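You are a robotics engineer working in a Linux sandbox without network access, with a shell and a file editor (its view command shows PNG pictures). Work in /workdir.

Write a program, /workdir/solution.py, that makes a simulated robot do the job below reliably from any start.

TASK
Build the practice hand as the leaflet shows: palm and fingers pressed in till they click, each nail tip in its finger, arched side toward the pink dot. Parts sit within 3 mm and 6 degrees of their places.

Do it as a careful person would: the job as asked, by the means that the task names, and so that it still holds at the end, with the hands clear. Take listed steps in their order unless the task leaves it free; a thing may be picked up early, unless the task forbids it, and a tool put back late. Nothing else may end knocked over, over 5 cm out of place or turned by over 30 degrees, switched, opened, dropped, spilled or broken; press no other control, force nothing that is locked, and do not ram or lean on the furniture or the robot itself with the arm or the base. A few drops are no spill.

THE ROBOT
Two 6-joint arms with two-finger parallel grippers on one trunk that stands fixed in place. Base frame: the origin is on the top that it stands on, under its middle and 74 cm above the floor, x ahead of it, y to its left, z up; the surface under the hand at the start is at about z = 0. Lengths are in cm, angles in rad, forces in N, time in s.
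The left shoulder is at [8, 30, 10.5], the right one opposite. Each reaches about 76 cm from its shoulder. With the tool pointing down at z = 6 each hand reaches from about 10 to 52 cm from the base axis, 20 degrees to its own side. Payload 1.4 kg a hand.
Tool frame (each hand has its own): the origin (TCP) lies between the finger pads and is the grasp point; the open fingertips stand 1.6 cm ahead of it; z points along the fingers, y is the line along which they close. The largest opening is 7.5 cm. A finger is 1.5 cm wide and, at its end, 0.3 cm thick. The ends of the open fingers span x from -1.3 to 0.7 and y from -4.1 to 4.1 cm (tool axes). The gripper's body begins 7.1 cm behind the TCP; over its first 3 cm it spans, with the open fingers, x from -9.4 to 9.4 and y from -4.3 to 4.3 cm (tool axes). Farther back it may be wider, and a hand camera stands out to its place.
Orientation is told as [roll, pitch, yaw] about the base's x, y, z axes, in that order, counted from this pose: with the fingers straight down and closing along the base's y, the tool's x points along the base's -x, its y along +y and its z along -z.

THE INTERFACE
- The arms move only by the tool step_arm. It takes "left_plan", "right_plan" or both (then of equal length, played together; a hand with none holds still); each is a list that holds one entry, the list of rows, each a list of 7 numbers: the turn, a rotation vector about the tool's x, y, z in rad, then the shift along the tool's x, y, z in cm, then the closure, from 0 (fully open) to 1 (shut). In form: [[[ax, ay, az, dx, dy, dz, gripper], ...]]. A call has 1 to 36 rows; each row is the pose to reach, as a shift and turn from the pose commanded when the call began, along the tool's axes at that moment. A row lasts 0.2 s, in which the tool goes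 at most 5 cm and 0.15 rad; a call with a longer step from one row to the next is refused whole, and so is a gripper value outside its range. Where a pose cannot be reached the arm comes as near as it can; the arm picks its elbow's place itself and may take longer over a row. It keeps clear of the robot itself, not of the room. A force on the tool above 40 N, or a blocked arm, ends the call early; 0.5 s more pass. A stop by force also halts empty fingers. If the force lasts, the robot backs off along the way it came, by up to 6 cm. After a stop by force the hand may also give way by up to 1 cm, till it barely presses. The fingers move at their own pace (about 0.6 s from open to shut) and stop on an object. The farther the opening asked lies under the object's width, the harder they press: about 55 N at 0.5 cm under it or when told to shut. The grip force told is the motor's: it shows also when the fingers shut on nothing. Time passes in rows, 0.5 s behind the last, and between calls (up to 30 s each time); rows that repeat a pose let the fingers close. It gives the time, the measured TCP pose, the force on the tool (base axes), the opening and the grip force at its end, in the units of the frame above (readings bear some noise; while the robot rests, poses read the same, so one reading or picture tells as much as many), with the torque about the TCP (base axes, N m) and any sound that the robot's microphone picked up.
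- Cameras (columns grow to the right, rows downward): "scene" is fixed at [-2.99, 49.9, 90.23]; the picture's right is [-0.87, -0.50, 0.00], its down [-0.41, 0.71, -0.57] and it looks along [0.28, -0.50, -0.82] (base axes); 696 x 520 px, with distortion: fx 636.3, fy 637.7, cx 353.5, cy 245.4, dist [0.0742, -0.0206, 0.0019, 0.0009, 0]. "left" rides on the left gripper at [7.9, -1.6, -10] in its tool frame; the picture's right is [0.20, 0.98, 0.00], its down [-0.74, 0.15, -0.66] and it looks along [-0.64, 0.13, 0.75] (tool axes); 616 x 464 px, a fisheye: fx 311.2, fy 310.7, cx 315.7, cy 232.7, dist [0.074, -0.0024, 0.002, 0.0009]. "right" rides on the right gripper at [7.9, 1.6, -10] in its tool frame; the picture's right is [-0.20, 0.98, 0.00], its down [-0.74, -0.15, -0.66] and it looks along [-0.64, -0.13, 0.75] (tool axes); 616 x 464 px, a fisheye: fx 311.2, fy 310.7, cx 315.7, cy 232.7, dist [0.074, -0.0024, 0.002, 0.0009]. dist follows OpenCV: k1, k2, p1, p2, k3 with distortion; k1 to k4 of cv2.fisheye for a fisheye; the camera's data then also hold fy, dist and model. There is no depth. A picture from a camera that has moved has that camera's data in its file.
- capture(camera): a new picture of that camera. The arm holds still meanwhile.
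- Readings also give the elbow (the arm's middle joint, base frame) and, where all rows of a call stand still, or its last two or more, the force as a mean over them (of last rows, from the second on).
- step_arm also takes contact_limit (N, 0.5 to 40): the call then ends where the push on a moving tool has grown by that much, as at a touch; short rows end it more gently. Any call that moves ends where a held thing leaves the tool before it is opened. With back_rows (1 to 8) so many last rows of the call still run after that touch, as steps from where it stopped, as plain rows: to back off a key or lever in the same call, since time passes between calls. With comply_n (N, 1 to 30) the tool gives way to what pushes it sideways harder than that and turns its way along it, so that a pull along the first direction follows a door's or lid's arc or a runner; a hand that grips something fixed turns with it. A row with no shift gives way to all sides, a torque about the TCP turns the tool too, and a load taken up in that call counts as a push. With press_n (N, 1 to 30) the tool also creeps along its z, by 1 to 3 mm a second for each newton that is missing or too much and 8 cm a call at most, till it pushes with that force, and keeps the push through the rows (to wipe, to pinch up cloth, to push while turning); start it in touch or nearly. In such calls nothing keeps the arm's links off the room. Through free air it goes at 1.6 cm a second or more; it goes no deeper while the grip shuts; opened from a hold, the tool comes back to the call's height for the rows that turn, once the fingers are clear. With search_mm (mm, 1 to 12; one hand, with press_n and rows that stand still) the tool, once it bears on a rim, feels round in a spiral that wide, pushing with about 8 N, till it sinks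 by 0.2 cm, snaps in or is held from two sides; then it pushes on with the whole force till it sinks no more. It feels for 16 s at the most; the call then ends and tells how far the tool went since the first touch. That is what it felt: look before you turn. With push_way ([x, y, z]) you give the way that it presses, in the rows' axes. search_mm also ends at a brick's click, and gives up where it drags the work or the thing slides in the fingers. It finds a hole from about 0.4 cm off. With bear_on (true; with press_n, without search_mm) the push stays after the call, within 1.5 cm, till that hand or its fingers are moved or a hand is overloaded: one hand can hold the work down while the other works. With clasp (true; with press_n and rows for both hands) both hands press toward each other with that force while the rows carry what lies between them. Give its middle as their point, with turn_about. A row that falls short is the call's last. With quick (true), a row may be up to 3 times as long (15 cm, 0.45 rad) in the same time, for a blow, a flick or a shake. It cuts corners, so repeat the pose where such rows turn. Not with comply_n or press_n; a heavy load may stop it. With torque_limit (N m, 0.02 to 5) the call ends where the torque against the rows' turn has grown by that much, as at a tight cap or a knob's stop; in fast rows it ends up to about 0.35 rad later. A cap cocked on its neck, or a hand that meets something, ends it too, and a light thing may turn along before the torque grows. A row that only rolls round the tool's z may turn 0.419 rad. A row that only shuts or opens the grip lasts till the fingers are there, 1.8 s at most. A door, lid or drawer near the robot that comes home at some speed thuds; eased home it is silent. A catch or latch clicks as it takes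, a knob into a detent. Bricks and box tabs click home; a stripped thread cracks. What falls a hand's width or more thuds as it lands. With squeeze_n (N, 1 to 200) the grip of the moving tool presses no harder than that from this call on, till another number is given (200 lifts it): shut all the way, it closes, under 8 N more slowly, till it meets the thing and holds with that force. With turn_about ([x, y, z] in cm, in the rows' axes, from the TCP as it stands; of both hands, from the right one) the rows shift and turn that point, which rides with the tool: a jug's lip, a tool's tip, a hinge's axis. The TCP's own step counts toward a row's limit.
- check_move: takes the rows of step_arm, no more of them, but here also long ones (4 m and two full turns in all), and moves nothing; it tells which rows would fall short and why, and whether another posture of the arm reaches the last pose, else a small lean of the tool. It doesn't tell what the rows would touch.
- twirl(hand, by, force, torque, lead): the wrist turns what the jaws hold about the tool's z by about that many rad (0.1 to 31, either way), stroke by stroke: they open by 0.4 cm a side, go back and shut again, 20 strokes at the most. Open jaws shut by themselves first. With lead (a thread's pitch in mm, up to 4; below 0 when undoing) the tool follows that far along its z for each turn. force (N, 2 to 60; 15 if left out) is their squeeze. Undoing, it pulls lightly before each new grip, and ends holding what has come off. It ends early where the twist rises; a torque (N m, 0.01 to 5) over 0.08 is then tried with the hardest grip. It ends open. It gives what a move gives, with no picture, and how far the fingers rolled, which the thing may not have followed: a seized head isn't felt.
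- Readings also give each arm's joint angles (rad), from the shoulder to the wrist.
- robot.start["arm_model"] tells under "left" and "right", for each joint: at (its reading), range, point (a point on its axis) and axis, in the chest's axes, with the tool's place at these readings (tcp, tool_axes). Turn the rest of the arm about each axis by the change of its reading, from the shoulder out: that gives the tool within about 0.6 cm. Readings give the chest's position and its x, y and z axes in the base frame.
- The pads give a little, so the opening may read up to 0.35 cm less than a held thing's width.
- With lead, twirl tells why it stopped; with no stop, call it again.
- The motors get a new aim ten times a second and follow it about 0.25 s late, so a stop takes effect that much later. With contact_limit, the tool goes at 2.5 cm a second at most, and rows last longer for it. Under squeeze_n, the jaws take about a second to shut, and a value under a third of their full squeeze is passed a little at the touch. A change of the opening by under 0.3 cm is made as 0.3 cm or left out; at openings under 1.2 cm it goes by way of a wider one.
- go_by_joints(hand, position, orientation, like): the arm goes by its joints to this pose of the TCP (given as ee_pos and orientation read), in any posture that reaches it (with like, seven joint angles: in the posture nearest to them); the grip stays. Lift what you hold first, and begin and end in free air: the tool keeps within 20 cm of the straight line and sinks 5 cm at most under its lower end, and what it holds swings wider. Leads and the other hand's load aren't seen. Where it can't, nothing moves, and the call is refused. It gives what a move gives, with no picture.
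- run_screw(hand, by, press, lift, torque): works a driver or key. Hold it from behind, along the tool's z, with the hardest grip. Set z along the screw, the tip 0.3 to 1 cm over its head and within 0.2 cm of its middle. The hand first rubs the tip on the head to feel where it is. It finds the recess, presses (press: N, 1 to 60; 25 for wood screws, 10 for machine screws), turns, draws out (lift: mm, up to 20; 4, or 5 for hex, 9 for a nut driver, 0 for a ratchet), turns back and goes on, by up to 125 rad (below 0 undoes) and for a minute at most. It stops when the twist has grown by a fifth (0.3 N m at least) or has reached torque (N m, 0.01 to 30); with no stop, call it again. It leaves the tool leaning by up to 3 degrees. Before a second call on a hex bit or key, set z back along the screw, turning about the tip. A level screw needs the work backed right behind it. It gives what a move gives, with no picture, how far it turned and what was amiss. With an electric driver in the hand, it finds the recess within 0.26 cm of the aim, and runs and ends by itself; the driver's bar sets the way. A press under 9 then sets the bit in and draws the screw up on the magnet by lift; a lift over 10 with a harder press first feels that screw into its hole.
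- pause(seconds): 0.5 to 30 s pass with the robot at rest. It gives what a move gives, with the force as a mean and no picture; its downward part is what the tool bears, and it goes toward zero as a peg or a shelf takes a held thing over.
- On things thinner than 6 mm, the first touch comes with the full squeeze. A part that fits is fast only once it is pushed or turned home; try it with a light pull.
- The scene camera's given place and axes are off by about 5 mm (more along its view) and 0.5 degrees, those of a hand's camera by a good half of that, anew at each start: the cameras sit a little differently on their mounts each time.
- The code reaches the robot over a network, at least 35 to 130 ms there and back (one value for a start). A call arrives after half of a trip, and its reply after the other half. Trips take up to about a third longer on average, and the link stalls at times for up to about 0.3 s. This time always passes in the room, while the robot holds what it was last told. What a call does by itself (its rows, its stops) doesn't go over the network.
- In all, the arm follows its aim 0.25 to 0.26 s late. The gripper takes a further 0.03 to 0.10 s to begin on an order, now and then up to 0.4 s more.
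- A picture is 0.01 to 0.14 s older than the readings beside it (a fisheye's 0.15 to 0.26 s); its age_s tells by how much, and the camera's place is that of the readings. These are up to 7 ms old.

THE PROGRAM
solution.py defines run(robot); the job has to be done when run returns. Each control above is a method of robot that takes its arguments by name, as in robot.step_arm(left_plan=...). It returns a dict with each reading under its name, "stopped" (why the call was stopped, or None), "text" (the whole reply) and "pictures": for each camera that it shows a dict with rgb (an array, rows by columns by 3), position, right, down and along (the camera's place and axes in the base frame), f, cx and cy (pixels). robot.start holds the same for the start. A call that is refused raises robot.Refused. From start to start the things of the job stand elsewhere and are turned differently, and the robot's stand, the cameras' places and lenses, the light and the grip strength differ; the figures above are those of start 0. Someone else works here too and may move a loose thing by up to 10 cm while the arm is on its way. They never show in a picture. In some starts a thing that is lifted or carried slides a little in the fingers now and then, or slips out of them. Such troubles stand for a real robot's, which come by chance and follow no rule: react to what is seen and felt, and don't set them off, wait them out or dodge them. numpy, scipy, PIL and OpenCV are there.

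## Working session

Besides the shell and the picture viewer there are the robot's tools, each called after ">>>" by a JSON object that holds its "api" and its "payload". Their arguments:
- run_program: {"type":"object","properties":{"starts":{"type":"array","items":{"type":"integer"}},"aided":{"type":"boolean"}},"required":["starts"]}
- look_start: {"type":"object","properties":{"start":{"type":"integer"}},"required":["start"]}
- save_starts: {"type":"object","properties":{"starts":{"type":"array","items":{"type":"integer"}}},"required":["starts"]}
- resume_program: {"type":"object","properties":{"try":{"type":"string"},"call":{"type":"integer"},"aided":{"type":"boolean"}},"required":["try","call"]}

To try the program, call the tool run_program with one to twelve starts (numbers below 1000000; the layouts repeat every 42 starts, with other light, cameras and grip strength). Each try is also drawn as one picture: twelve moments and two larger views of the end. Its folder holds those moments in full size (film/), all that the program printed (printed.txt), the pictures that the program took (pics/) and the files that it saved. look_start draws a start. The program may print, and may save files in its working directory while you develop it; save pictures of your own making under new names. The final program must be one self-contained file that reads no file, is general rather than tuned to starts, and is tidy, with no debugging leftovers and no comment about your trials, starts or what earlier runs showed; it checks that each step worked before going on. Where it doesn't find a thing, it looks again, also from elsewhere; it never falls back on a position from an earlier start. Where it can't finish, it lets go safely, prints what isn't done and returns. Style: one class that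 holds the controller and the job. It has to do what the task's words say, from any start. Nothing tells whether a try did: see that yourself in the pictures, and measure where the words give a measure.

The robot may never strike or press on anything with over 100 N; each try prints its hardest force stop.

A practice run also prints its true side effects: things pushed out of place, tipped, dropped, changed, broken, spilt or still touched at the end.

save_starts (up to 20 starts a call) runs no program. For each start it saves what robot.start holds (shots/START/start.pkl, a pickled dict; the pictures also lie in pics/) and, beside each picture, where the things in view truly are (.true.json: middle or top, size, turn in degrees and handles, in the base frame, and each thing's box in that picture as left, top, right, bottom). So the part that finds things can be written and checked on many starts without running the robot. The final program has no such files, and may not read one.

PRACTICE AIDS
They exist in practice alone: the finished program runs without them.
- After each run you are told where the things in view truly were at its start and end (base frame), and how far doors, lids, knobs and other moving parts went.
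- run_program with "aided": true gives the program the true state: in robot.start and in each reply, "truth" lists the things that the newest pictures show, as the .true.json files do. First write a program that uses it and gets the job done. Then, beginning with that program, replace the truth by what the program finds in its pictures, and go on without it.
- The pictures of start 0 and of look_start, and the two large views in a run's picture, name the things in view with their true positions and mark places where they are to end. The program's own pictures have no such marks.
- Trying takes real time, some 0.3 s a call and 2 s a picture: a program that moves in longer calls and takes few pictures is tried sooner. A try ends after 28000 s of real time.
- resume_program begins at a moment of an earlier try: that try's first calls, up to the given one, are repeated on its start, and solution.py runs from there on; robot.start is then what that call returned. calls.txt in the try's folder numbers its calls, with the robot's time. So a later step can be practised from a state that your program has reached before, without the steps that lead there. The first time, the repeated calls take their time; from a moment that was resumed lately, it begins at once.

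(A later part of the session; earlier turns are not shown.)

```bash
cd /workdir/dev; cat p50_control.py p55_look.py
```

```text
# ---------------------------------------------------------------- the robot and its job

# What an arm's readings leave out, joint by joint: a fixed offset, give under torque, slack and a
# rest that changes with posture; then the shift and turn of its base. Means and deviations.
ARM_ERROR = np.array([[0] * 6, [1, 1, 0.5, 3, 5, 1], [-2.2, 0, 0, -0.2, 0, -1], [0] * 6, [0] * 6]) / 1000
ARM_DOUBT = np.array([[20, 25, 30, 35, 35, 35], [0.5, 0.5, 0.5, 1.5, 2, 1], [0.8] * 6, [1.5, 1.5, 1.5, 3, 3, 3],
                      [800, 800, 800, 15, 15, 15]]) / 1000
FRICTION_LAG = np.array([5, 13, 12, 9, 11, 9]) / 1000
PICTURE_DOUBT = np.array([0.012] * 3 + [0.002] * 3)
HANDOVER_COST = 2.5
IN_HAND = np.diag(np.square([0.15, 0.15, 0.15, 0.06, 0.06, 0.06]))
SLIGHT = np.diag(np.square([0.1, 0.1, 0.02, 0.01, 0.01, 0.02]))


class Trouble(Exception):
    """A step went wrong, and is to be tried again."""


class HandBuilder:
    """Drives both arms, keeps an estimate of where everything is, and builds the practice hand."""

    def __init__(self, robot):
        self.robot, self.rng = robot, np.random.default_rng(0)
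        self.spread = np.zeros((0, 0))  # covariance of all that is estimated
        self.arms, self.things, self.cameras = {}, {}, {}
        for hand in SIDE:
            arm = SimpleNamespace(name=hand, error=ARM_ERROR.copy(), slot=self.new_slot(ARM_DOUBT.ravel()),
                                  q=None, aim=None, closure=0.0, opening=FULL_OPENING, held=None, hold=None,
                                  synced=False, lag=np.array([-FRICTION_LAG, FRICTION_LAG]), lead=np.zeros(6))
            self.arms[hand] = arm
            self.cameras[hand] = self.new_body(hand, None, arm, nominal_mount(hand), [0.25] * 3 + [0.004] * 3)
        for name, shape in KINDS.items():
            self.things[name] = self.new_body(name, shape)
        for name, (rack, T) in RACKED.items():
            self.put(self.things[name], self.things[rack], T, IN_SEAT)
        self.unseen = [LOW_THINGS, LEAFLET_ZONE]
        self.lenses = robot.start["pictures"]
        self.gains = {name: np.ones(3) for name in self.cameras}
        self.read(robot.start)

    # ------------------------------------------------------------ the estimate

    def new_slot(self, doubt):
        size = len(self.spread)
        self.spread = np.pad(self.spread, (0, len(doubt)))
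        self.spread[size:, size:] = np.diag(np.square(doubt))
        return slice(size, size + len(doubt))

    def new_body(self, name, kind, parent=None, T=None, doubt=(0,) * 6):
        """Something with a pose T on its parent (a body, an arm or the table); None while it isn't found."""
        return SimpleNamespace(name=name, kind=kind, parent=parent, T=T, slot=self.new_slot(doubt),
                               sure=False, last=np.array([32.0, 0, 0]))

    def put(self, body, parent, T, doubt):
        """Sets a body anew; its doubt is six deviations or a covariance, in its own frame."""
        body.parent, body.T = parent, T
        self.spread[body.slot] = self.spread[:, body.slot] = 0
        self.loosen(body, doubt)

    def loosen(self, body, doubt):
        self.spread[body.slot, body.slot] += doubt if np.ndim(doubt) == 2 else np.diag(np.square(doubt))

    def lay(self, body, T, far, turned, rolled=0.01):
        """Sets a body on the table, unsure by `far` along it, `turned` about the upright, `rolled` about its own z."""
        into = np.kron(np.eye(2), T[:3, :3].T)
        doubt = into @ np.diag(np.square([far, far, 0.015, 0.004, 0.004, turned])) @ into.T
        doubt[5, 5] += rolled ** 2
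        self.put(body, None, T, doubt)

    def is_arm(self, body):
        return any(body is arm for arm in self.arms.values())

    def other(self, arm):
        return self.arms[OTHER[arm.name]]

    @staticmethod
    def error_terms(arm, q, lag):
        ones = np.ones_like(q)
        return np.stack([ones, weight_torque(arm.name, q) - STIFFNESS * lag, ones * np.tanh(lag / 0.004), ones], -2)

    def true_joints(self, arm, q, lag=0.0):
        return q + (self.error_terms(arm, q, lag) * arm.error[:4]).sum(-2)

    @staticmethod
    def base_error(arm):
        base = shift(*shoulder(arm.name))
        return base @ nudge(arm.error[4]) @ inv(base)

    def tool_pose(self, arm, q, lag=0.0):
        return self.base_error(arm) @ fk(arm.name, self.true_joints(arm, q, lag))

    def joints_for(self, arm, T, lag=0.0):
        """The joint readings at which the tool truly stands at T."""
        q = ik(arm.name, inv(self.base_error(arm)) @ T)
        return q - (self.error_terms(arm, q - arm.error[0], lag) * arm.error[:4]).sum(-2)

    def where(self, body):
        if body is None:
            return np.eye(4)
        if self.is_arm(body):
            return self.tool_pose(body, body.q, body.aim - body.q)
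        return self.where(body.parent) @ body.T

    def sway(self, body):
        """How a body moves in the base frame with each estimated number."""
        if body is None:
            return np.zeros((6, len(self.spread)))
        if self.is_arm(body):
            rates, lag = self.sway(None), body.aim - body.q
            joints = jacobian(body.name, self.true_joints(body, body.q, lag), np.zeros(3))
            rates[:, body.slot] = np.hstack([joints * term for term in self.error_terms(body, body.q, lag)]
                                            + [adjoint(shift(*shoulder(body.name)))])
            return rates
        rates = self.sway(body.parent)
        rates[:, body.slot] += adjoint(self.where(body))
        return rates

    def relative_sway(self, body, reference):
        return adjoint(inv(self.where(body))) @ (self.sway(body) - self.sway(reference))

    def correct(self, change):
        for arm in self.arms.values():
            arm.error = arm.error + change[arm.slot].reshape(5, 6)
        for body in [*self.cameras.values(), *self.things.values()]:
            if body.T is not None:
                body.T = body.T @ nudge(change[body.slot])

    def found(self):
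        return [thing for thing in self.things.values() if self.is_found(thing)]

    def is_found(self, body):
        return body is None or self.is_arm(body) or (body.T is not None and self.is_found(body.parent))

    # ------------------------------------------------------------ seeing

    def capture(self, name):
        return self.develop(name, self.robot.capture(camera=name)["pictures"][name])

    def develop(self, name, pic):
        soft = cv2.GaussianBlur(pic["rgb"].astype(np.float32), (0, 0), 0.6)
        return dict(pic, name=name, soft=soft * self.gains[name].astype(np.float32))

    def stage(self, pic):
        """Lists in a picture all that is expected in it, in the camera's frame."""
        into = inv(self.where(self.cameras[pic["name"]]))
        shapes = [(arm, gripper_mesh(arm.opening)) for arm in self.arms.values()]
        shapes += [(thing, thing.kind.mesh) for thing in self.found()]
        pic["items"] = [SimpleNamespace(body=body, mesh=mesh, T=into @ self.where(body), pic=pic)
                        for body, mesh in shapes]
        balls = [self.arm_balls(arm, arm.q)[JAW_BALLS:] for arm in self.arms.values() if arm.name != pic["name"]]
        pic["balls"] = carried(into, np.vstack(balls + [filled(FIXTURES[:2])]))
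        return pic["items"]

    def match(self, pics, bodies, moved_by=None):
        """Fits bodies to pictures that were taken as the robot now stands; the estimate stays as it is."""
        items = [item for pic in pics for item in self.stage(pic) if any(item.body is body for body in bodies)
                 and in_picture(pic, project(pic, app(item.T, item.mesh.corners[::3]))).any()]
        fit = SimpleNamespace(items=items, change=np.zeros(len(self.spread)), gained=0.0, strain=0.0)
        if items:
            A = np.vstack([self.relative_sway(item.body, self.cameras[item.pic["name"]]) for item in items])
            shared = self.spread @ A.T
            spread = A @ shared + np.diag(np.tile(PICTURE_DOUBT ** 2, len(items)))
            expected = np.zeros(len(A)) if moved_by is None else -A @ moved_by
            motions, weight = fit_items(items, expected, spread)
            pull = np.linalg.solve(spread, motions - expected)
            fit.change, fit.strain = shared @ pull - (0 if moved_by is None else moved_by), pull @ (motions - expected)
            fit.gained = shared @ np.linalg.solve(np.eye(len(A)) + weight @ spread, weight) @ shared.T
        return fit

    def accept(self, fit):
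        self.correct(fit.change)
        self.spread = self.spread - fit.gained
        self.spread = (self.spread + self.spread.T) / 2

    # ------------------------------------------------------------ free space

    def arm_balls(self, arm, q, opening=None):
        gripper = gripper_balls(arm.name, arm.opening if opening is None else opening)
        q, base = self.true_joints(arm, q), self.base_error(arm)
        links = link_balls(arm.name, q)
        links[..., :3] = links[..., :3] @ base[:3, :3].T + base[:3, 3]
        return np.concatenate([carried(base @ fk(arm.name, q), gripper), links], -2)

    def rides_on(self, body, carrier):
        return body is carrier or (body is not None and not self.is_arm(body) and self.rides_on(body.parent, carrier))

    def obstacles(self, arm, ignore=()):
        things = [t for t in self.found() if not self.rides_on(t, arm) and not any(t is i for i in ignore)]
        return FIXTURES + self.unseen + [s for thing in things for s in placed(thing.kind.prisms, self.where(thing))]

    def room(self, arm, q, ignore=(), opening=None, partner=None):
        """The gap that postures leave to the table, the things, the other arm and the arm's own upper part."""
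        other, balls = self.other(arm), self.arm_balls(arm, q, opening)
        balls[..., JAW_BALLS:, 3] += 0.7
        balls, upper = np.delete(balls, np.s_[-14:-10], -2), balls[..., -14:-10, :]
        if arm.held is not None and not any(arm.held is i for i in ignore):
            balls = np.concatenate([carried(self.tool_pose(arm, q) @ arm.held.T, arm.held.kind.balls), balls], -2)
        hand = balls[..., :-10:2, None, :]
        own = (norm(hand[..., :3] - upper[..., None, :, :3]) - hand[..., 3] - upper[..., None, :, 3]).min((-1, -2))
        partner = self.arm_balls(other, other.q) if partner is None else partner
        return np.min([gap_to_table(balls), gap_to_prisms(balls, self.obstacles(arm, ignore), 3.0),
                       gap_to_balls(balls, partner, 3.0), own + 0.7], 0)

    # ------------------------------------------------------------ moving

    def read(self, reply):
        self.reply = reply
        for hand, arm in self.arms.items():
            R = Rotation.from_euler("xyz", reply[hand + "_orientation"]).as_matrix() @ DOWN
            q, arm.opening = ik(hand, pose(R, reply[hand + "_ee_pos"])), reply[hand + "_grip_width"]
            if arm.q is not None:
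                keep, rest = np.exp(-max(norm(q - arm.q) - 0.004, 0) / 0.8), np.arange(18, 24) + arm.slot.start
                arm.error[3] *= keep
                self.spread[rest] *= keep
                self.spread[:, rest] *= keep
                self.spread[rest, rest] += (1 - keep ** 2) * ARM_DOUBT[3] ** 2
            arm.q = q
            if not arm.synced:
                arm.aim, arm.lead = q, np.zeros(6)
        return reply

    def sync(self, arm):
        """Gives the arm its present pose as its aim, so that later rows count from a known pose."""
        T = fk(arm.name, arm.q)
        try:
            reply = self.robot.go_by_joints(hand=arm.name, position=T[:3, 3].tolist(),
                                            orientation=Rotation.from_matrix(T[:3, :3] @ DOWN).as_euler("xyz").tolist())
        except self.robot.Refused:
            return
        arm.aim, arm.synced = arm.q, not reply["stopped"]
        self.read(reply)

    def play(self, aims, **options):
        """Sends rows of joint aims, by hand; tells whether all of them were played."""
        for hand in aims:
            if not self.arms[hand].synced:
                self.sync(self.arms[hand])
        aims = {hand: self.short_rows(self.arms[hand], rows) for hand, rows in aims.items()}
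        count = max(len(rows) for rows in aims.values())
        for first in range(0, count, 36):
            plans = {}
            for hand, rows in aims.items():
                arm = self.arms[hand]
                rows = rows[np.minimum(np.arange(first, min(first + 36, count)), len(rows) - 1)]
                steps = twist(inv(fk(hand, arm.aim)) @ fk(hand, rows))
                plans[hand + "_plan"] = [np.c_[steps[:, 3:], steps[:, :3], np.full(len(rows), arm.closure)].tolist()]
                arm.aim = rows[-1]
            reply = self.robot.step_arm(**plans, **options)
            whole = not reply["stopped"] and not any("out of reach" in key for key in reply)
            for hand in aims:
                self.arms[hand].synced &= whole
            self.read(reply)
            if not whole:
                return False
        return True

    @staticmethod
    def short_rows(arm, rows):
        """Splits the rows that would step too far."""
        rows = np.vstack([arm.aim, rows])
        T = fk(arm.name, rows)
        steps = twist(inv(T[:-1]) @ T[1:])
        sizes = np.maximum(norm(steps[:, :3]) / 4.9, norm(steps[:, 3:]) / 0.147)
        parts = np.where(sizes < 1, 1, np.ceil(1.3 * sizes)).astype(int)
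        return np.vstack([np.linspace(a, b, n + 1)[1:] for a, b, n in zip(rows, rows[1:], parts)])

    @staticmethod
    def paced(arm, way, pace):
        """Rows along a way through joint space, easing in and out; at pace 1 they are nearly the longest allowed."""
        way = np.vstack([way[:1]] + [between(a, b, 0.02) for a, b in zip(way, way[1:])])
        T = fk(arm.name, way)
        steps = twist(inv(T[:-1]) @ T[1:])
        costs = np.max([norm(steps[:, :3]) / 4.2, norm(steps[:, 3:]) / 0.125, abs(np.diff(way, axis=0)).max(1) / 0.16], 0)
        marks = np.r_[0, np.cumsum(costs + 1e-9)]
        count = int(np.ceil(marks[-1] / pace)) + 2
        speeds = np.minimum(np.minimum(np.arange(1, count + 1), np.arange(count, 0, -1)) * 0.5, 1)
        speeds[[0, -1]] = 0.35
        at = np.cumsum(speeds) / speeds.sum() * marks[-1]
        return np.stack([np.interp(at, marks, joint) for joint in way.T], -1)

    @staticmethod
    def led(arm, rows):
        """Aims that run ahead of the wanted joint angles by what friction holds each joint back."""
        aims, last = [], arm.q
        for q in rows:
            arm.lead = np.clip(arm.lead + 6 * (q - last), *arm.lag)
            aims.append(q + arm.lead)
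            last = q
        return aims

    def follow(self, ways, pace=1.0, hold=2, learn=True):
        """Takes arms from where they are along ways through joint space."""
        aims, moving = {}, {}
        for hand, way in ways.items():
            arm = self.arms[hand]
            if not arm.synced:
                self.sync(arm)
            way = np.vstack([arm.q, way])
            arm.lead, moving[hand] = np.clip(arm.aim - arm.q, *arm.lag), way[-1] - way[-2]
            rows = self.led(arm, self.paced(arm, way, pace))
            aims[hand] = rows + rows[-1:] * hold
        whole = self.play(aims)
        for hand in ways if whole and learn else ():
            arm = self.arms[hand]
            for lag, sign in zip(arm.lag, (-1, 1)):
                seen = sign * np.clip(sign * (arm.aim - arm.q), 0.3 * FRICTION_LAG, 2 * FRICTION_LAG)
                lag += 0.25 * (seen - lag) * (sign * moving[hand] > 0.03)
        return whole

    def rest_postures(self, arm):
        s = SIDE[arm.name]
        return np.array([[yaw * s, q2, q3, q4, 0, 0] for yaw in (0.5, 0, -0.5)
                         for q2, q3, q4 in ((-0.5, 1.6, 1.0), (0.0, 1.1, 1.2))])

    def route(self, arm, goal):
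        ends = self.tool_pose(arm, np.array([arm.q, goal]))
        exits = self.joints_for(arm, np.vstack([shift(0, 0, up) @ ends @ shift(0, 0, -back)
                                                for up, back in ((0, 4), (0, 8), (4, 0), (8, 0), (5, 5))]))
        vias = np.vstack([exits[margin(exits) > 0.05], self.rest_postures(arm)])
        return find_route(arm.q, goal, lambda q: self.room(arm, q), vias, self.rng)

    def park(self, arm):
        rest = self.rest_postures(arm)[0]
        if abs(arm.q - rest).max() > 0.05:
            way = self.route(arm, rest)
            if way is None or not self.follow({arm.name: way}, hold=0):
                raise Trouble(f"the {arm.name} arm can't go to its rest")

    def travel(self, arm, goal, onward=()):
        """Takes an arm to a posture; the other makes way if it stands near that or the onward postures."""
        other = self.other(arm)
        balls = self.arm_balls(arm, np.vstack([goal, *onward]))
        if other.held is None and gap_to_balls(balls, self.arm_balls(other, other.q)).min() < 2.5:
            self.park(other)
        way = self.route(arm, goal)
        if way is None and other.held is None:
            self.park(other)
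            way = self.route(arm, goal)
        if way is None:
            raise Trouble(f"no free way for the {arm.name} arm")
        if not self.follow({arm.name: way}):
            raise Trouble(f"the {arm.name} arm was stopped: {self.reply['stopped']}")

    def line(self, arm, *corners):
        """Joint angles that take the tool straight from pose to pose, beginning where it is."""
        poses = [self.where(arm)]
        for corner in corners:
            start, step = poses[-1], twist(inv(poses[-1]) @ corner)
            count = 1 + int(norm(step[:3]) / 0.5 + norm(step[3:]) / 0.05)
            poses += list(start @ nudge(np.linspace(0, 1, count + 1)[1:, None] * step))
        return np.clip(self.joints_for(arm, np.array(poses[1:])), LOW, HIGH)

    def glide(self, arm, *corners, pace=0.2, learn=False):
        return self.follow({arm.name: self.line(arm, *corners)}, pace, learn=learn)

    def set_jaws(self, arm, opening):
        arm.closure = float(np.clip(1 - opening / FULL_OPENING, 0, 1))
        self.play({arm.name: [arm.aim] * 2})

    # ------------------------------------------------------------ looking

    def balance(self, pic):
        """Sets a camera's white from the green of the table."""
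        x, y = grid(np.arange(5.0, 55), np.arange(-45.0, 55))
        pixels = project(pic, app(inv(self.where(self.cameras[pic["name"]])), np.c_[x, y, 0 * x]))
        colours = sample(cv2.blur(pic["rgb"].astype(np.float32), (5, 5)), pixels[None, in_picture(pic, pixels)])[0]
        colours = colours[colours[:, 1] > 0.6 * np.percentile(colours[:, 1], 90)]
        redness = chroma(colours)[:, 0]
        table = np.median(colours[redness < np.percentile(redness, 10) + 0.06], 0)
        red, yellow = TONES[TABLE]
        self.gains[pic["name"]] = (124 * np.exp([red, 0, red / 2 - yellow]) - 4) / table

    def calibrate_cameras(self):
        """Finds how each hand's camera sits from its own jaws, at two openings."""
        for closure in (0.5, 0.0):
            for arm in self.arms.values():
                arm.closure = closure
            self.play({hand: [arm.aim] * 5 for hand, arm in self.arms.items()})
            for hand, arm in self.arms.items():
                pic = self.capture(hand)
                for _ in range(2):
                    self.accept(self.match([pic], [arm]))

    def share_seen(self, arm, eyes, points, hiding):
        """For camera poses, the share of the points that neither the gripper nor the given balls hide."""
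        local, pic = app(inv(eyes), points), self.lenses[arm.name]
        seen = in_picture(pic, project(pic, local), 20) & ~behind_balls(local, carried(inv(eyes), hiding))
        for opening in (arm.opening - 0.8, arm.opening + 0.8):
            ahead = depth(unit(local).reshape(-1, 3), gripper_mesh(opening), inv(self.cameras[arm.name].T))
            seen &= ahead.reshape(seen.shape) > norm(local)
        return seen.mean(-1)

    def viewpoints(self, arm, points, reach, dips, ignore=(), partner=None, count=4000):
        """Free postures whose camera looks at some points: joints, camera poses and the share seen."""
        heading, dip, roll, far, x, y = self.rng.uniform([-np.pi, dips[0], -np.pi, reach[0], -0.15, -0.25],
                                                         [np.pi, dips[1], np.pi, reach[1], 0.5, 0.25], (count, 6)).T
        R = rz(heading) @ ry(dip + np.pi / 2) @ rz(roll)
        eyes = pose(R @ rx(-x) @ ry(y), points.mean(0) - far[:, None] * R[:, :, 2])
        q = self.joints_for(arm, eyes @ inv(self.cameras[arm.name].T))
        k = np.flatnonzero(margin(q) > 0.08)[:400]
        k = k[self.room(arm, q[k], partner=partner) > 2.5][:150] if len(k) else k
        if not len(k):
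            return q[k], eyes[k], far[k]
        other = self.other(arm)
        hiding = [carried(self.where(t), t.kind.balls) for t in self.found() if not any(t is i for i in ignore)]
        hiding = np.vstack(hiding + [self.arm_balls(other, other.q) if partner is None else partner])
        hiding = hiding[norm(hiding[:, :3] - points.mean(0)) < reach[1] + 4]
        return q[k], eyes[k], self.share_seen(arm, eyes[k], points, hiding)

    def settle(self):
        self.read(self.robot.pause(seconds=0.6))

    def watch(self, arm, points, reach, dips, ignore=(), partner=None, prefer=None):
        """Takes an arm's camera to where it sees some points well; prefer(ways) rates the sides to look from."""
        q, eyes, share = self.viewpoints(arm, points, reach, dips, ignore, partner, 8000)
        ways = eyes[:, :3, 3] - points.mean(0)
        merit = 3 * share - 0.06 * norm(ways) - 0.1 * norm(q - arm.q) + (prefer(unit(ways)) if prefer else 0)
        for k in np.argsort(-merit)[:4]:
            if share[k] > 0.5:
                way = self.route(arm, q[k])
                if way is not None:
                    return self.follow({arm.name: way})
        return False

    @staticmethod
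    def quality(fit, *bodies):
        """How well the outlines of bodies lie on edges, from 0 to 1; a short outline counts for less."""
        items = [item for item in fit.items if any(item.body is body for body in bodies)]
        return sum(item.score * item.count for item in items) / (6 + sum(item.count for item in items))

    def recognise(self, pics, body, about, doubt, tries=6):
        """Takes in what pictures show of a body and those about it; `doubt` is how far it may have moved."""
        spread, T, best = self.spread, body.T, None
        for attempt in range(tries):
            self.spread = spread.copy()
            self.loosen(body, doubt * (0.03 if attempt == 0 else 1))
            body.T = T @ nudge(self.rng.multivariate_normal(np.zeros(6), doubt) * (attempt > 1))
            fit = self.match(pics, [body, *about])
            merit = self.quality(fit, body) - 0.03 * (attempt > 0)
            if best is None or merit > best[0]:
                best = merit, fit, self.spread, body.T
            if best[0] > 0.62 and (attempt > 0 or fit.strain < 30):
                break
        merit, fit, self.spread, body.T = best
        self.seen(pics, fit, body, attempt)  # DEV
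        if merit < 0.4:
            self.spread, body.T = spread, T
            return False
        self.accept(fit)
        return True

    def study(self, arms, body, about, doubt):
        self.settle()
        return self.recognise([self.capture(arm.name) for arm in arms], body, about, doubt)

    def family(self, body):
        """The things that belong with a body: all that stands on the same thing on the table."""
        while body.parent is not None and not self.is_arm(body.parent):
            body = body.parent
        return [thing for thing in self.found() if self.rides_on(thing, body)]
```

```bash
cd /workdir/dev; cat p57_find.py p60_plan.py p70_hands.py
```

```text
    # ------------------------------------------------------------ finding

    def hidden(self, pic, points):
        """Pixels of points, and which of them are out of sight."""
        into = inv(self.where(self.cameras[pic["name"]]))
        balls = [self.arm_balls(arm, arm.q)[:JAW_BALLS if arm.name == pic["name"] else None] for arm in self.arms.values()]
        balls += [carried(self.where(thing), thing.kind.balls) for thing in self.found()] + [filled(FIXTURES[:4])]
        balls = carried(into, np.vstack(balls) + [0, 0, 0, 0.35]).astype(np.float32)
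        local = app(into, points).astype(np.float32)
        pixels = project(pic, local)
        hidden = ~in_picture(pic, pixels) | (local[:, 2] < 1)
        for k in np.array_split(np.flatnonzero(~hidden), 20):
            hidden[k] = behind_balls(local[k], balls)
        return pixels, hidden

    def lay_found(self, thing, T, far, turned):
        self.lay(thing, T, far, turned, 2.5 * turned if hasattr(thing.kind, "slot") else 0.01)

    def toward_dot(self, pic, T):
        """Turns a pose of the stand to where its pink dot shows; None if it doesn't."""
        poses = T @ pose(rz(np.radians(range(0, 360, 3))))
        points = app(inv(self.where(self.cameras[pic["name"]])) @ poses, oval(0.5, 0.9, 1.37, 0, -4.42, 8))
        pink = likeness(sample(pic["soft"], project(pic, points)), PINK).mean(1)
        return poses[pink.argmax()] if pink.max() > 0.4 else None

    def search(self, pic, things, near=None):
        """Looks for things on the table in a picture, all over it or within 14 cm of a point.

        A thing that isn't there counts as lost, unless the picture doesn't show its last place.
        """
        eye, shape = self.where(self.cameras[pic["name"]])[:3, 3], (len(TABLE_X), len(TABLE_Y))
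        before = [thing.T if thing.parent is None else None for thing in things]
        for thing in things:
            thing.T, thing.sure = None, False

        def out_of_sight(points):
            pixels, hidden = self.hidden(pic, points)
            return pixels, hidden | (norm(points - eye) > 2 * eye[2]) | (near is not None and norm(points - near) > 14)

        pixels, hidden = out_of_sight(np.stack(grid(TABLE_X, TABLE_Y, [0.0]), -1))
        colours, finds = sample(pic["soft"], pixels.reshape(*shape, 2)), []
        for thing, last in zip(things, before):
            if last is not None and out_of_sight(app(last, thing.kind.balls[:, :3]))[1].mean() > 0.3:
                finds.append((0.0, 1.0, thing, last))
            signs = (evidence(colours, thing.kind.tone) * ~hidden.reshape(shape)).astype(np.float32)
            tried = candidates(signs, thing.kind, eye)
            for score, T in [(score, self.toward_dot(pic, T)) for score, T in tried[:3]] if thing.name == "stand" else tried:
                if T is not None:
                    self.lay_found(thing, T, 0.3, 0.12)
                    shown = self.family(thing)
                    fit = self.match([pic], shown)
                    quality = np.mean([self.quality(fit, thing), self.quality(fit, *shown)])
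                    finds.append((score + 2 * quality, quality, thing, T @ nudge(fit.change[thing.slot])))
            thing.T = None
        for merit, quality, thing, T in sorted(finds, key=lambda find: -find[0]):
            taken = [s for other in self.found() for s in placed(other.kind.prisms, self.where(other))]
            if thing.T is None and quality > 0.58 and gap_to_prisms(carried(T, thing.kind.balls), taken) > -0.4:
                self.lay_found(thing, T, 0.4, 0.05)
        self.searched(pic, things, finds)  # DEV

    def search_leaflet(self, pic):
        """The leaflet is a printed sheet that leans back from an edge with bare table before it."""
        light, green = np.log(pic["soft"].mean(-1) + 15), greenness(pic["soft"])
        printed = cv2.blur((abs(cv2.GaussianBlur(light, (0, 0), 2.5) - light) > 0.1).astype(np.float32), (31, 31))
        signs = np.dstack([(1 - green) * np.clip(15 * printed - 0.3, -0.3, 1) - green, green]).astype(np.float32)
        x, up = grid(np.linspace(-20, 20, 7), [0.8, 4, 9, 15])
        sheet = np.c_[x, np.outer(up, [np.sin(0.47), np.cos(0.47)])]
        border = np.vstack([np.c_[np.linspace(-21, 21, 12), np.full(12, -1.0), np.zeros(12)],
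                            [[x, y, 0] for x in (-22.5, 22.5) for y in (0, 1, 2)]])
        into, best = inv(self.where(self.cameras[pic["name"]])), np.array([54, 0, -np.pi / 2])
        for spans, counts in (([21, 45, 0.9], (29, 37, 25)), ([2, 4, 0.1], (11, 11, 11))):
            places = best + np.stack(grid(*[np.linspace(-span, span, n) for span, n in zip(spans, counts)]), -1)
            poses, scores = pose(rz(places[:, 2]), places * [1, 1, 0]), 0
            for layer, points in enumerate((sheet, border)):
                pixels = project(pic, app(into @ poses, points))
                scores = scores + (sample(signs, pixels)[..., layer] * in_picture(pic, pixels)).mean(1)
            best = places[scores.argmax()]
        return scores.max(), poses[scores.argmax()]

    def find_leaflet(self):
        best = (0.0, shift(54, -15, 0) @ pose(rz(-np.pi / 2)))
        for arm in [self.arms["right"], self.arms["left"]] * 2:
            points = app(best[1], np.stack(grid([-23, -10, 10, 23], [0], [0, 10]), -1))
            if self.watch(arm, points, (32, 48), (0.3, 0.9), prefer=lambda ways: -ways @ best[1][:3, 1]):
                self.settle()
                pic = self.capture(arm.name)
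                best = max(best, self.search_leaflet(pic), key=lambda find: find[0])
                self.leaflet_seen(pic, best)  # DEV
            self.park(arm)
            if best[0] > 1.6:
                break
        if best[0] > 1.2:
            self.lay(self.things["leaflet"], best[1], 1.0, 0.04)
            self.unseen = [s for s in self.unseen if s is not LEAFLET_ZONE]

    def look_at(self, points, reach, dips, ignore=()):
        """A picture of some points by the nearest free hand that can see them; None if none can."""
        for arm in sorted(self.arms.values(), key=lambda arm: norm(points.mean(0) - shoulder(arm.name))):
            if arm.held is None:
                self.park(self.other(arm))
                if self.watch(arm, points, reach, dips, ignore):
                    self.settle()
                    return self.capture(arm.name)
        return None

    def hunt(self, things, first):
        """Looks over the table from one place after another, beginning near a point, till things are found."""
        spots = sorted(np.stack(grid([14.0, 34, 54], [-36.0, -12, 12, 36], [0]), -1), key=lambda spot: norm(spot - first))
        for spot in [first * [1, 1, 0]] + spots * 2:
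            missing = [thing for thing in things if thing.T is None]
            pic = missing and self.look_at(spot + oval(10, 10, 0, count=8), (26, 36), (0.8, 1.5))
            for group in ([t for t in missing if not t.kind.holds], [t for t in missing if t.kind.holds]):
                if pic and group:
                    self.search(pic, group)

    def locate(self, part):
        """Makes sure of a part's place from near by, and hunts for it if it isn't there."""
        for _ in range(4):
            root = part.parent or part
            if not self.is_found(part):
                self.hunt([root], root.last)
            if not self.is_found(part):
                break
            root.last = self.where(root)[:3, 3]
            pic = self.look_at(app(self.where(part), part.kind.balls[:, :3]), (16, 24), (0.6, 1.4), self.family(part))
            if pic is None:
                continue
            if part is root or not self.recognise([pic], root, self.family(root), SLIGHT):
                twins = [t for t in self.found() if t.parent is None and t is not root and hasattr(t.kind, "slot")]
                self.search(pic, [root] + twins * hasattr(root.kind, "slot"), root.last)
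            if self.is_found(part) and self.recognise([pic], part, self.family(part), SLIGHT):
                root.sure = True
                return
            if self.is_found(part) and part is not root:
                part.parent, part.T, part.last = None, None, root.last
        raise Trouble(f"the {part.name} wasn't found")

    def calibrate_arm(self, arm):
        """Learns an arm's errors by looking at the stand from several sides."""
        stand, sides = self.things["stand"], []
        for _ in range(9):
            points = app(self.where(stand), np.vstack([oval(6, 6, 1, count=8), [[0, 0, 7], [0, -4.4, 1.5]]]))
            if len(sides) < 5 and self.watch(arm, points, (20, 30), (0.5, 1.4), [stand], prefer=lambda ways: 2 * np.min(
                    [norm(ways - side) for side in sides or [-Z]], 0)):
                self.settle()
                pic = self.capture(arm.name)
                fit = self.match([pic], [stand])
                self.correct(fit.change)
                again = self.match([pic], [stand], fit.change)
                print('   cal', arm.name, '%.2f %.0f' % (self.quality(again, stand), again.strain))  # DEV
                if self.quality(again, stand) > 0.55:
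                    self.accept(again)
                    sides.append(unit(self.where(self.cameras[arm.name])[:3, 3] - points.mean(0)))
                else:
                    self.correct(-fit.change)
        self.park(arm)

    def survey(self):
        """Calibrates the cameras and the arms, and finds all the things."""
        for hand in SIDE:
            self.balance(self.develop(hand, self.lenses[hand]))
        self.follow({hand: np.vstack([self.line(arm, shift(-3, 0, 5) @ self.where(arm)), self.rest_postures(arm)[0]])
                     for hand, arm in self.arms.items()})
        self.calibrate_cameras()
        stand = self.things["stand"]
        self.hunt([stand], np.array([32.0, 8, 0]))
        if stand.T is None:
            raise Trouble("the stand wasn't found")
        self.lay(stand, stand.T, 2.5, 0.08)
        for arm in self.arms.values():
            self.park(self.other(arm))
            self.calibrate_arm(arm)
        self.find_leaflet()
        self.hunt([thing for thing in self.things.values() if thing.parent is None and thing.name != "leaflet"], stand.T[:3, 3])
        self.unseen = [s for s in self.unseen if s is not LOW_THINGS]

    # ------------------------------------------------------------ choosing grips

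    @staticmethod
    def pushing(arm, q, point, force):
        """How far the aims have to lie beyond the joints for the tool to bear on a point with a force (N)."""
        _, points, axes = chain(arm.name, q)
        return (np.cross(axes, point[..., None, :] - points) * force).sum(-1) / 100 / STIFFNESS

    def passing_costs(self, arm, tools, holds, ignore):
        """For each hold: how awkward its row of tool poses is for an arm; infinite if one can't be reached."""
        q = self.joints_for(arm, tools)
        slack, costs = margin(q).min(-1), np.full(len(q), np.inf)
        openings = np.array([hold.opening for hold in holds])
        for opening in np.unique(openings[slack > 0.04]):
            k = np.flatnonzero((slack > 0.04) & (openings == opening))
            gaps = self.room(arm, q[k], ignore, opening, NOBODY).min(-1)
            costs[k] = np.where(gaps > 0.02, 0.05 / slack[k] + 0.1 / (abs(gaps) + 0.08), np.inf)
        return costs

    def pick_costs(self, arm, part, holds):
        tools = self.where(part) @ np.array([hold.T for hold in holds])
        tools = np.stack([tools @ shift(0, 0, -4), tools @ shift(0, 0, -1.5), tools, shift(0, 0, 2.5) @ tools], 1)
        return self.passing_costs(arm, tools, holds, [part])

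    def seat_pose(self, part):
        return self.where(self.things[SEATS[part.name].base]) @ SEATS[part.name].T

    def place_costs(self, arm, part, holds):
        """The cost of seating a part with each hold (rows) in each of its like turns (columns)."""
        place, seat, costs = SEATS[part.name], self.seat_pose(part), []
        for turned in part.kind.turns:
            held = turned @ np.array([hold.T for hold in holds])
            tools = seat @ np.stack([shift(0, -1.5, place.depth + 2.3) @ held, shift(0, 0, place.depth) @ held, held,
                                     held @ shift(0, 0, -1.5), held @ shift(0, 0, -3.5)], 1)
            cost = self.passing_costs(arm, tools, holds, [part]) + 0.8 * np.arccos(np.clip(-held[:, 2, 2], -1, 1)) ** 2
            if place.clicks:
                q = self.joints_for(arm, tools[:, 2])
                cost += 6 * np.maximum(-margin(q + self.pushing(arm, q, seat[:3, 3], -30 * Z)), 0)
            costs.append(cost)
        return np.transpose(costs)

    def choose_pick(self, part):
        """The arm and the hold to take a part with; it is handed over where no one hold does for both ends."""
        holds, choices = part.kind.holds, []
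        own = np.array([hold.cost for hold in holds])
        picks = {hand: self.pick_costs(arm, part, holds) + own for hand, arm in self.arms.items()}
        for hand, arm in self.arms.items():
            k = np.flatnonzero(np.isfinite(picks[hand]))
            if len(k):
                costs = picks[hand][k] + self.place_costs(arm, part, [holds[i] for i in k]).min(1)
                choices.append((costs.min(), arm, holds[k[costs.argmin()]]))
        if choices and min(choice[0] for choice in choices) > HANDOVER_COST + 1.5:
            for hand, arm in self.arms.items():
                passing = self.plan_handover(arm, part, holds, picks[hand])
                if passing:
                    choices.append((passing.cost, arm, passing.given))
        cost, arm, hold = min(choices, key=lambda choice: choice[0], default=(np.inf, None, None))
        return SimpleNamespace(part=part, cost=cost, arm=arm, hold=hold)

    def plan_handover(self, giver, part, holds, costs):
        """Two holds that leave each other room, and a place in the air where both arms reach them."""
        taker, takes = self.other(giver), part.kind.holds
        onward = np.minimum(self.place_costs(taker, part, takes).min(1), 3 * HANDOVER_COST) + [hold.cost for hold in takes]

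        def shortlist(arm, holds, costs, opened):
            order = np.argsort(costs + self.rng.uniform(0, 1, len(costs)))[:45]
            order = order[np.isfinite(costs[order])]
            return order, [carried(holds[k].T, gripper_balls(arm.name, holds[k].opening if opened else holds[k].width))
                           for k in order]

        gives, given_balls = shortlist(giver, holds, costs, True)
        taken, taken_balls = shortlist(taker, takes, onward, True)
        pairs = []
        for i, a in zip(gives, given_balls):
            b = np.array(taken_balls)[:, :, None]
            gaps = (norm(b[..., :3] - a[:, :3]) - b[..., 3] - a[:, 3]).min((1, 2))
            pairs += [(costs[i] + onward[j] + 0.4 / gap, i, j) for j, gap in zip(taken, gaps) if gap > 0.3]
        for cost, i, j in sorted(pairs)[:10]:
            place = self.meeting_place(giver, part, holds[i], takes[j])
            if place is not None:
                return SimpleNamespace(cost=cost + HANDOVER_COST, given=holds[i], taken=takes[j], place=place)
        return None

    def meeting_place(self, giver, part, given, taken):
        taker, count = self.other(giver), 3000
        places = pose(Rotation.random(count, self.rng).as_matrix(), self.rng.uniform([20, -15, 14], [42, 18, 36], (count, 3)))
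        back = np.array([np.eye(4), shift(0, 0, -5)])
        give = self.joints_for(giver, places[:, None] @ given.T @ back)
        take = self.joints_for(taker, places[:, None] @ taken.T @ back)
        slack = np.minimum(margin(give), margin(take)).min(1)
        k = np.argsort(-slack)[:60]
        k = k[slack[k] > 0.1]
        if not len(k):
            return None
        a, b = self.arm_balls(giver, give[k, 0])[:, JAW_BALLS:, None], self.arm_balls(taker, take[k, 0])[:, None, -14:]
        c, d = self.arm_balls(taker, take[k, 0])[:, JAW_BALLS:, None], self.arm_balls(giver, give[k, 0])[:, None, -14:]
        gaps = np.min([(norm(a[..., :3] - b[..., :3]) - a[..., 3] - b[..., 3]).min((1, 2)),
                       (norm(c[..., :3] - d[..., :3]) - c[..., 3] - d[..., 3]).min((1, 2)),
                       self.room(giver, give[k], [part], None, NOBODY).min(1),
                       self.room(taker, take[k], [part], None, NOBODY).min(1),
                       gap_to_prisms(np.c_[places[k, :3, 3], np.full(len(k), 8.0)][:, None], self.obstacles(giver, [part]))], 0)
        merit = np.where(gaps > 2.5, np.minimum(slack[k], 0.4) - 0.01 * places[k, 2, 3], -np.inf)
        return places[k[merit.argmax()]] if np.isfinite(merit.max()) else None

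    # ------------------------------------------------------------ taking and handing over

    def close_in(self, arm, part, hold):
        """Brings open jaws round a part, by sight."""
        def tool(back=0.0):
            return self.where(part) @ hold.T @ shift(0, 0, -back)

        about = [thing for thing in self.family(part) if thing is not part]
        eyes = [arm, part.parent] if self.is_arm(part.parent) else [arm]
        self.set_jaws(arm, hold.opening)
        self.travel(arm, self.joints_for(arm, tool(4)), [self.joints_for(arm, tool())])
        if not self.study(eyes, part, about, SLIGHT):
            raise Trouble(f"the {part.name} isn't where it was")
        trim = np.zeros(3)
        for back in (2.2, 0, 0, 0, 0):
            self.glide(arm, tool(back + 1.8) @ shift(*trim), tool(back) @ shift(*trim))
            self.settle()
            miss = app(inv(tool(back)), self.where(arm)[:3, 3])
            print('   close_in miss', back, miss * 10)  # DEV
            if back == 0 and abs(miss @ tool()[2, :3]) < 0.1 and norm(miss) < 0.22:
                return
            trim -= 0.7 * miss * (1 if miss[2] > -0.7 else np.array([1, 1, 0]))
        if norm(miss) > 0.35:
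            self.glide(arm, tool(4))
            raise Trouble(f"the jaws don't get round the {part.name}")

    def grasp(self, arm, part, hold):
        T = inv(self.where(arm)) @ self.where(part)
        arm.closure = 1.0
        for squeeze, rows in ((5, 7), (hold.squeeze, 3)):
            self.play({arm.name: [arm.aim] * rows}, squeeze_n=squeeze)
        print('   grasp width', arm.opening, hold.width)  # DEV
        if not hold.width - 0.7 < arm.opening < hold.width + 0.4:
            self.release(arm, hold.opening)
            raise Trouble(f"the jaws didn't close on the {part.name}")
        self.put(part, arm, shift(0, -app(T, hold.point)[1], 0) @ T, IN_HAND)
        arm.held, arm.hold = part, hold

    def release(self, arm, opening):
        """Opens the jaws and draws them back."""
        self.set_jaws(arm, opening)
        arm.held = arm.hold = None
        self.glide(arm, self.where(arm) @ shift(0, 0, -4))

    def pick(self, arm, part, hold):
        self.close_in(arm, part, hold)
        self.grasp(arm, part, hold)
        self.glide(arm, shift(0, 0, 1.6) @ self.where(arm), pace=0.1)
        self.glide(arm, shift(0, 0, 2) @ self.where(arm))
        self.study([arm], part, [], IN_HAND)

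    def present_hold(self, arm):
        return SimpleNamespace(**dict(vars(arm.hold), T=inv(arm.held.T)))

    def hand_over(self, giver):
        part, taker, hold = giver.held, self.other(giver), self.present_hold(giver)
        plan = self.plan_handover(giver, part, [hold], np.zeros(1))
        if plan is None:
            raise Trouble(f"no way to hand the {part.name} over")
        self.travel(giver, self.joints_for(giver, plan.place @ hold.T))
        self.close_in(taker, part, plan.taken)
        self.grasp(taker, part, plan.taken)
        self.release(giver, hold.opening)
        self.study([taker, giver], part, [], IN_HAND)

    # ------------------------------------------------------------ seating

    def run_up(self, arm, top, held, room):
        """A joint motion to lead into a downward stroke, so that no joint sticks or turns back in it."""
        ends = self.joints_for(arm, top @ np.array([np.eye(4), shift(0, 0, -1)]) @ held)
        offsets = self.rng.uniform([-room, -0.8, 1.0, -0.04, -0.04, -0.06], [room, 0, 1.8, 0.04, 0.04, 0.06], (600, 6))
        runs, slope = ends[0] - self.joints_for(arm, top @ nudge(offsets) @ held), ends[1] - ends[0]
        along = np.where(abs(slope) > 0.003, runs * np.sign(slope), abs(runs))
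        return runs[np.argmax(np.minimum(along / [0.012, 0.02, 0.02, 0.02, 0.02, 0.02], 1).sum(1))]

    def peck(self, arm, tools, run):
        """One smooth stroke through two tool poses, after drawing back by the run-up."""
        lag = np.where(run > 0, arm.lag[1], arm.lag[0])
        top, bottom = self.joints_for(arm, tools, lag)
        back = np.linspace(arm.q, top, 3)[1:].tolist() + np.linspace(top, top - run, 4)[1:].tolist()
        rows = np.vstack([back, top - run, np.linspace(top - run, top, 7)[1:], np.linspace(top, bottom, 5)[1:], bottom])
        arm.lead = np.clip(arm.aim - arm.q, *arm.lag)
        aims = self.led(arm, rows[:6])
        return self.play({arm.name: np.vstack([aims, rows[6:] + lag])})

    def offset(self, part):
        return twist(inv(self.seat_pose(part)) @ self.where(part))

    def enter(self, arm, part, eyes):
        """Pecks at a seat till the part is in its mouth, correcting by sight after each stroke."""
        place, trim = SEATS[part.name], np.zeros(6)
        about = self.family(self.things[place.base])
        mouth = shift(0, 0, place.depth)
        run = self.run_up(arm, self.seat_pose(part) @ mouth, inv(part.T), 0.25)
        for attempt in range(14):
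            heights = (0.7, 0.3) if attempt == 0 else (0.25, -0.65)
            frames = self.seat_pose(part) @ mouth @ pose(None, np.outer(heights, Z))
            self.peck(arm, frames @ nudge(trim) @ inv(part.T), run)
            self.settle()
            miss = twist(inv(frames[1]) @ self.where(part))
            self.recognise([self.capture(eye.name) for eye in eyes], part, about, IN_HAND)
            offset = self.offset(part)
            print('   peck', attempt, 'miss', fmt(miss), 'off', fmt(offset - mouth[2, 3] * np.eye(6)[2]))  # DEV
            if offset[2] < place.depth - 0.25:
                return
            trim -= 0.7 * miss * ([1, 1, 1, 1, 1, 1] if attempt == 0 else [1, 1, 0, 0, 0, 0.5])
        raise Trouble(f"the {part.name} doesn't go into its place")

    def press(self, arm, part):
        seat = self.seat_pose(part)
        q = self.joints_for(arm, shift(0, 0, -self.offset(part)[2]) @ self.where(arm))
        for force in (5, 10, 15, 20, 25, 30, 35, 42):
            aim = q + self.pushing(arm, q, seat[:3, 3], -force * Z)
            self.play({arm.name: np.vstack([np.linspace(arm.aim, aim, 4)[1:], aim])})
            print('   press', force, 'off', fmt(self.offset(part)), self.reply[arm.name + '_wrist_force'], self.reply['stopped'])  # DEV
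            if self.reply.get("heard") or self.reply["stopped"]:
                break
        aim = arm.q + self.pushing(arm, arm.q, seat[:3, 3], -2 * Z)
        self.play({arm.name: np.vstack([np.linspace(arm.aim, aim, 5)[1:], aim])})
        print('   eased', fmt(self.offset(part)), self.reply[arm.name + '_wrist_force'])  # DEV

    def insert(self, arm):
        part, other = arm.held, self.other(arm)
        place = SEATS[part.name]
        base = self.things[place.base]
        turned = part.kind.turns[self.place_costs(arm, part, [self.present_hold(arm)]).argmin()]
        self.put(part, arm, part.T @ inv(turned), IN_HAND)

        def tool(height, front=0.0):
            return self.seat_pose(part) @ shift(0, -front, height) @ inv(part.T)

        way = self.joints_for(arm, np.array([tool(place.depth + 2.3, 1.5), tool(place.depth), tool(0), tool(0) @ shift(0, 0, -4)]))
        self.travel(arm, way[0], way)
        mouth = self.seat_pose(part) @ shift(0, 0, place.depth)
        points = app(mouth, np.stack(grid([-0.6, 0.6], [-0.5], [0.1, 0.8, 1.5]), -1))
        own = unit((tool(place.depth) @ self.cameras[arm.name].T)[:3, 3] - mouth[:3, 3])
        self.watch(other, points, (11, 20), (0.15, 0.9), [part], self.arm_balls(arm, way).reshape(-1, 4),
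                   lambda ways: norm(np.cross(ways, own)) - 0.5 * ways @ mouth[:3, 1])
        eyes = [arm, other]
        self.study(eyes, part, self.family(base), IN_HAND)
        self.glide(arm, tool(place.depth + 1.5))
        self.enter(arm, part, eyes)
        self.glide(arm, tool(-0.3), pace=0.12)
        self.study(eyes, part, self.family(base), IN_HAND)
        print('   down', fmt(self.offset(part)))  # DEV
        if place.clicks:
            self.press(arm, part)
        opening = arm.hold.opening
        self.put(part, base, place.T @ nudge(self.offset(part)), IN_HAND)
        self.release(arm, opening)
        self.study(eyes, part, self.family(base), IN_HAND)
        print('   released', fmt(self.offset(part)))  # DEV
        self.put(part, base, place.T, IN_SEAT)

    def mount(self, part):
        for attempt in range(4):
            try:
                if not (self.is_found(part) and (part.parent or part).sure):
                    self.locate(part)
                choice = self.choose_pick(part)
                print('pick', part.name, choice.arm.name, '%.1f' % choice.cost, 'tool z', choice.hold.T[:3, 2], 'y', choice.hold.T[:3, 1])  # DEV
                self.pick(choice.arm, part, choice.hold)
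                break
            except Trouble as trouble:
                print('TROUBLE', trouble)  # DEV
                (part.parent or part).sure = False
        for _ in range(3):
            arm = part.parent
            if np.isfinite(self.place_costs(arm, part, [self.present_hold(arm)]).min()):
                return self.insert(arm)
            self.hand_over(arm)
```

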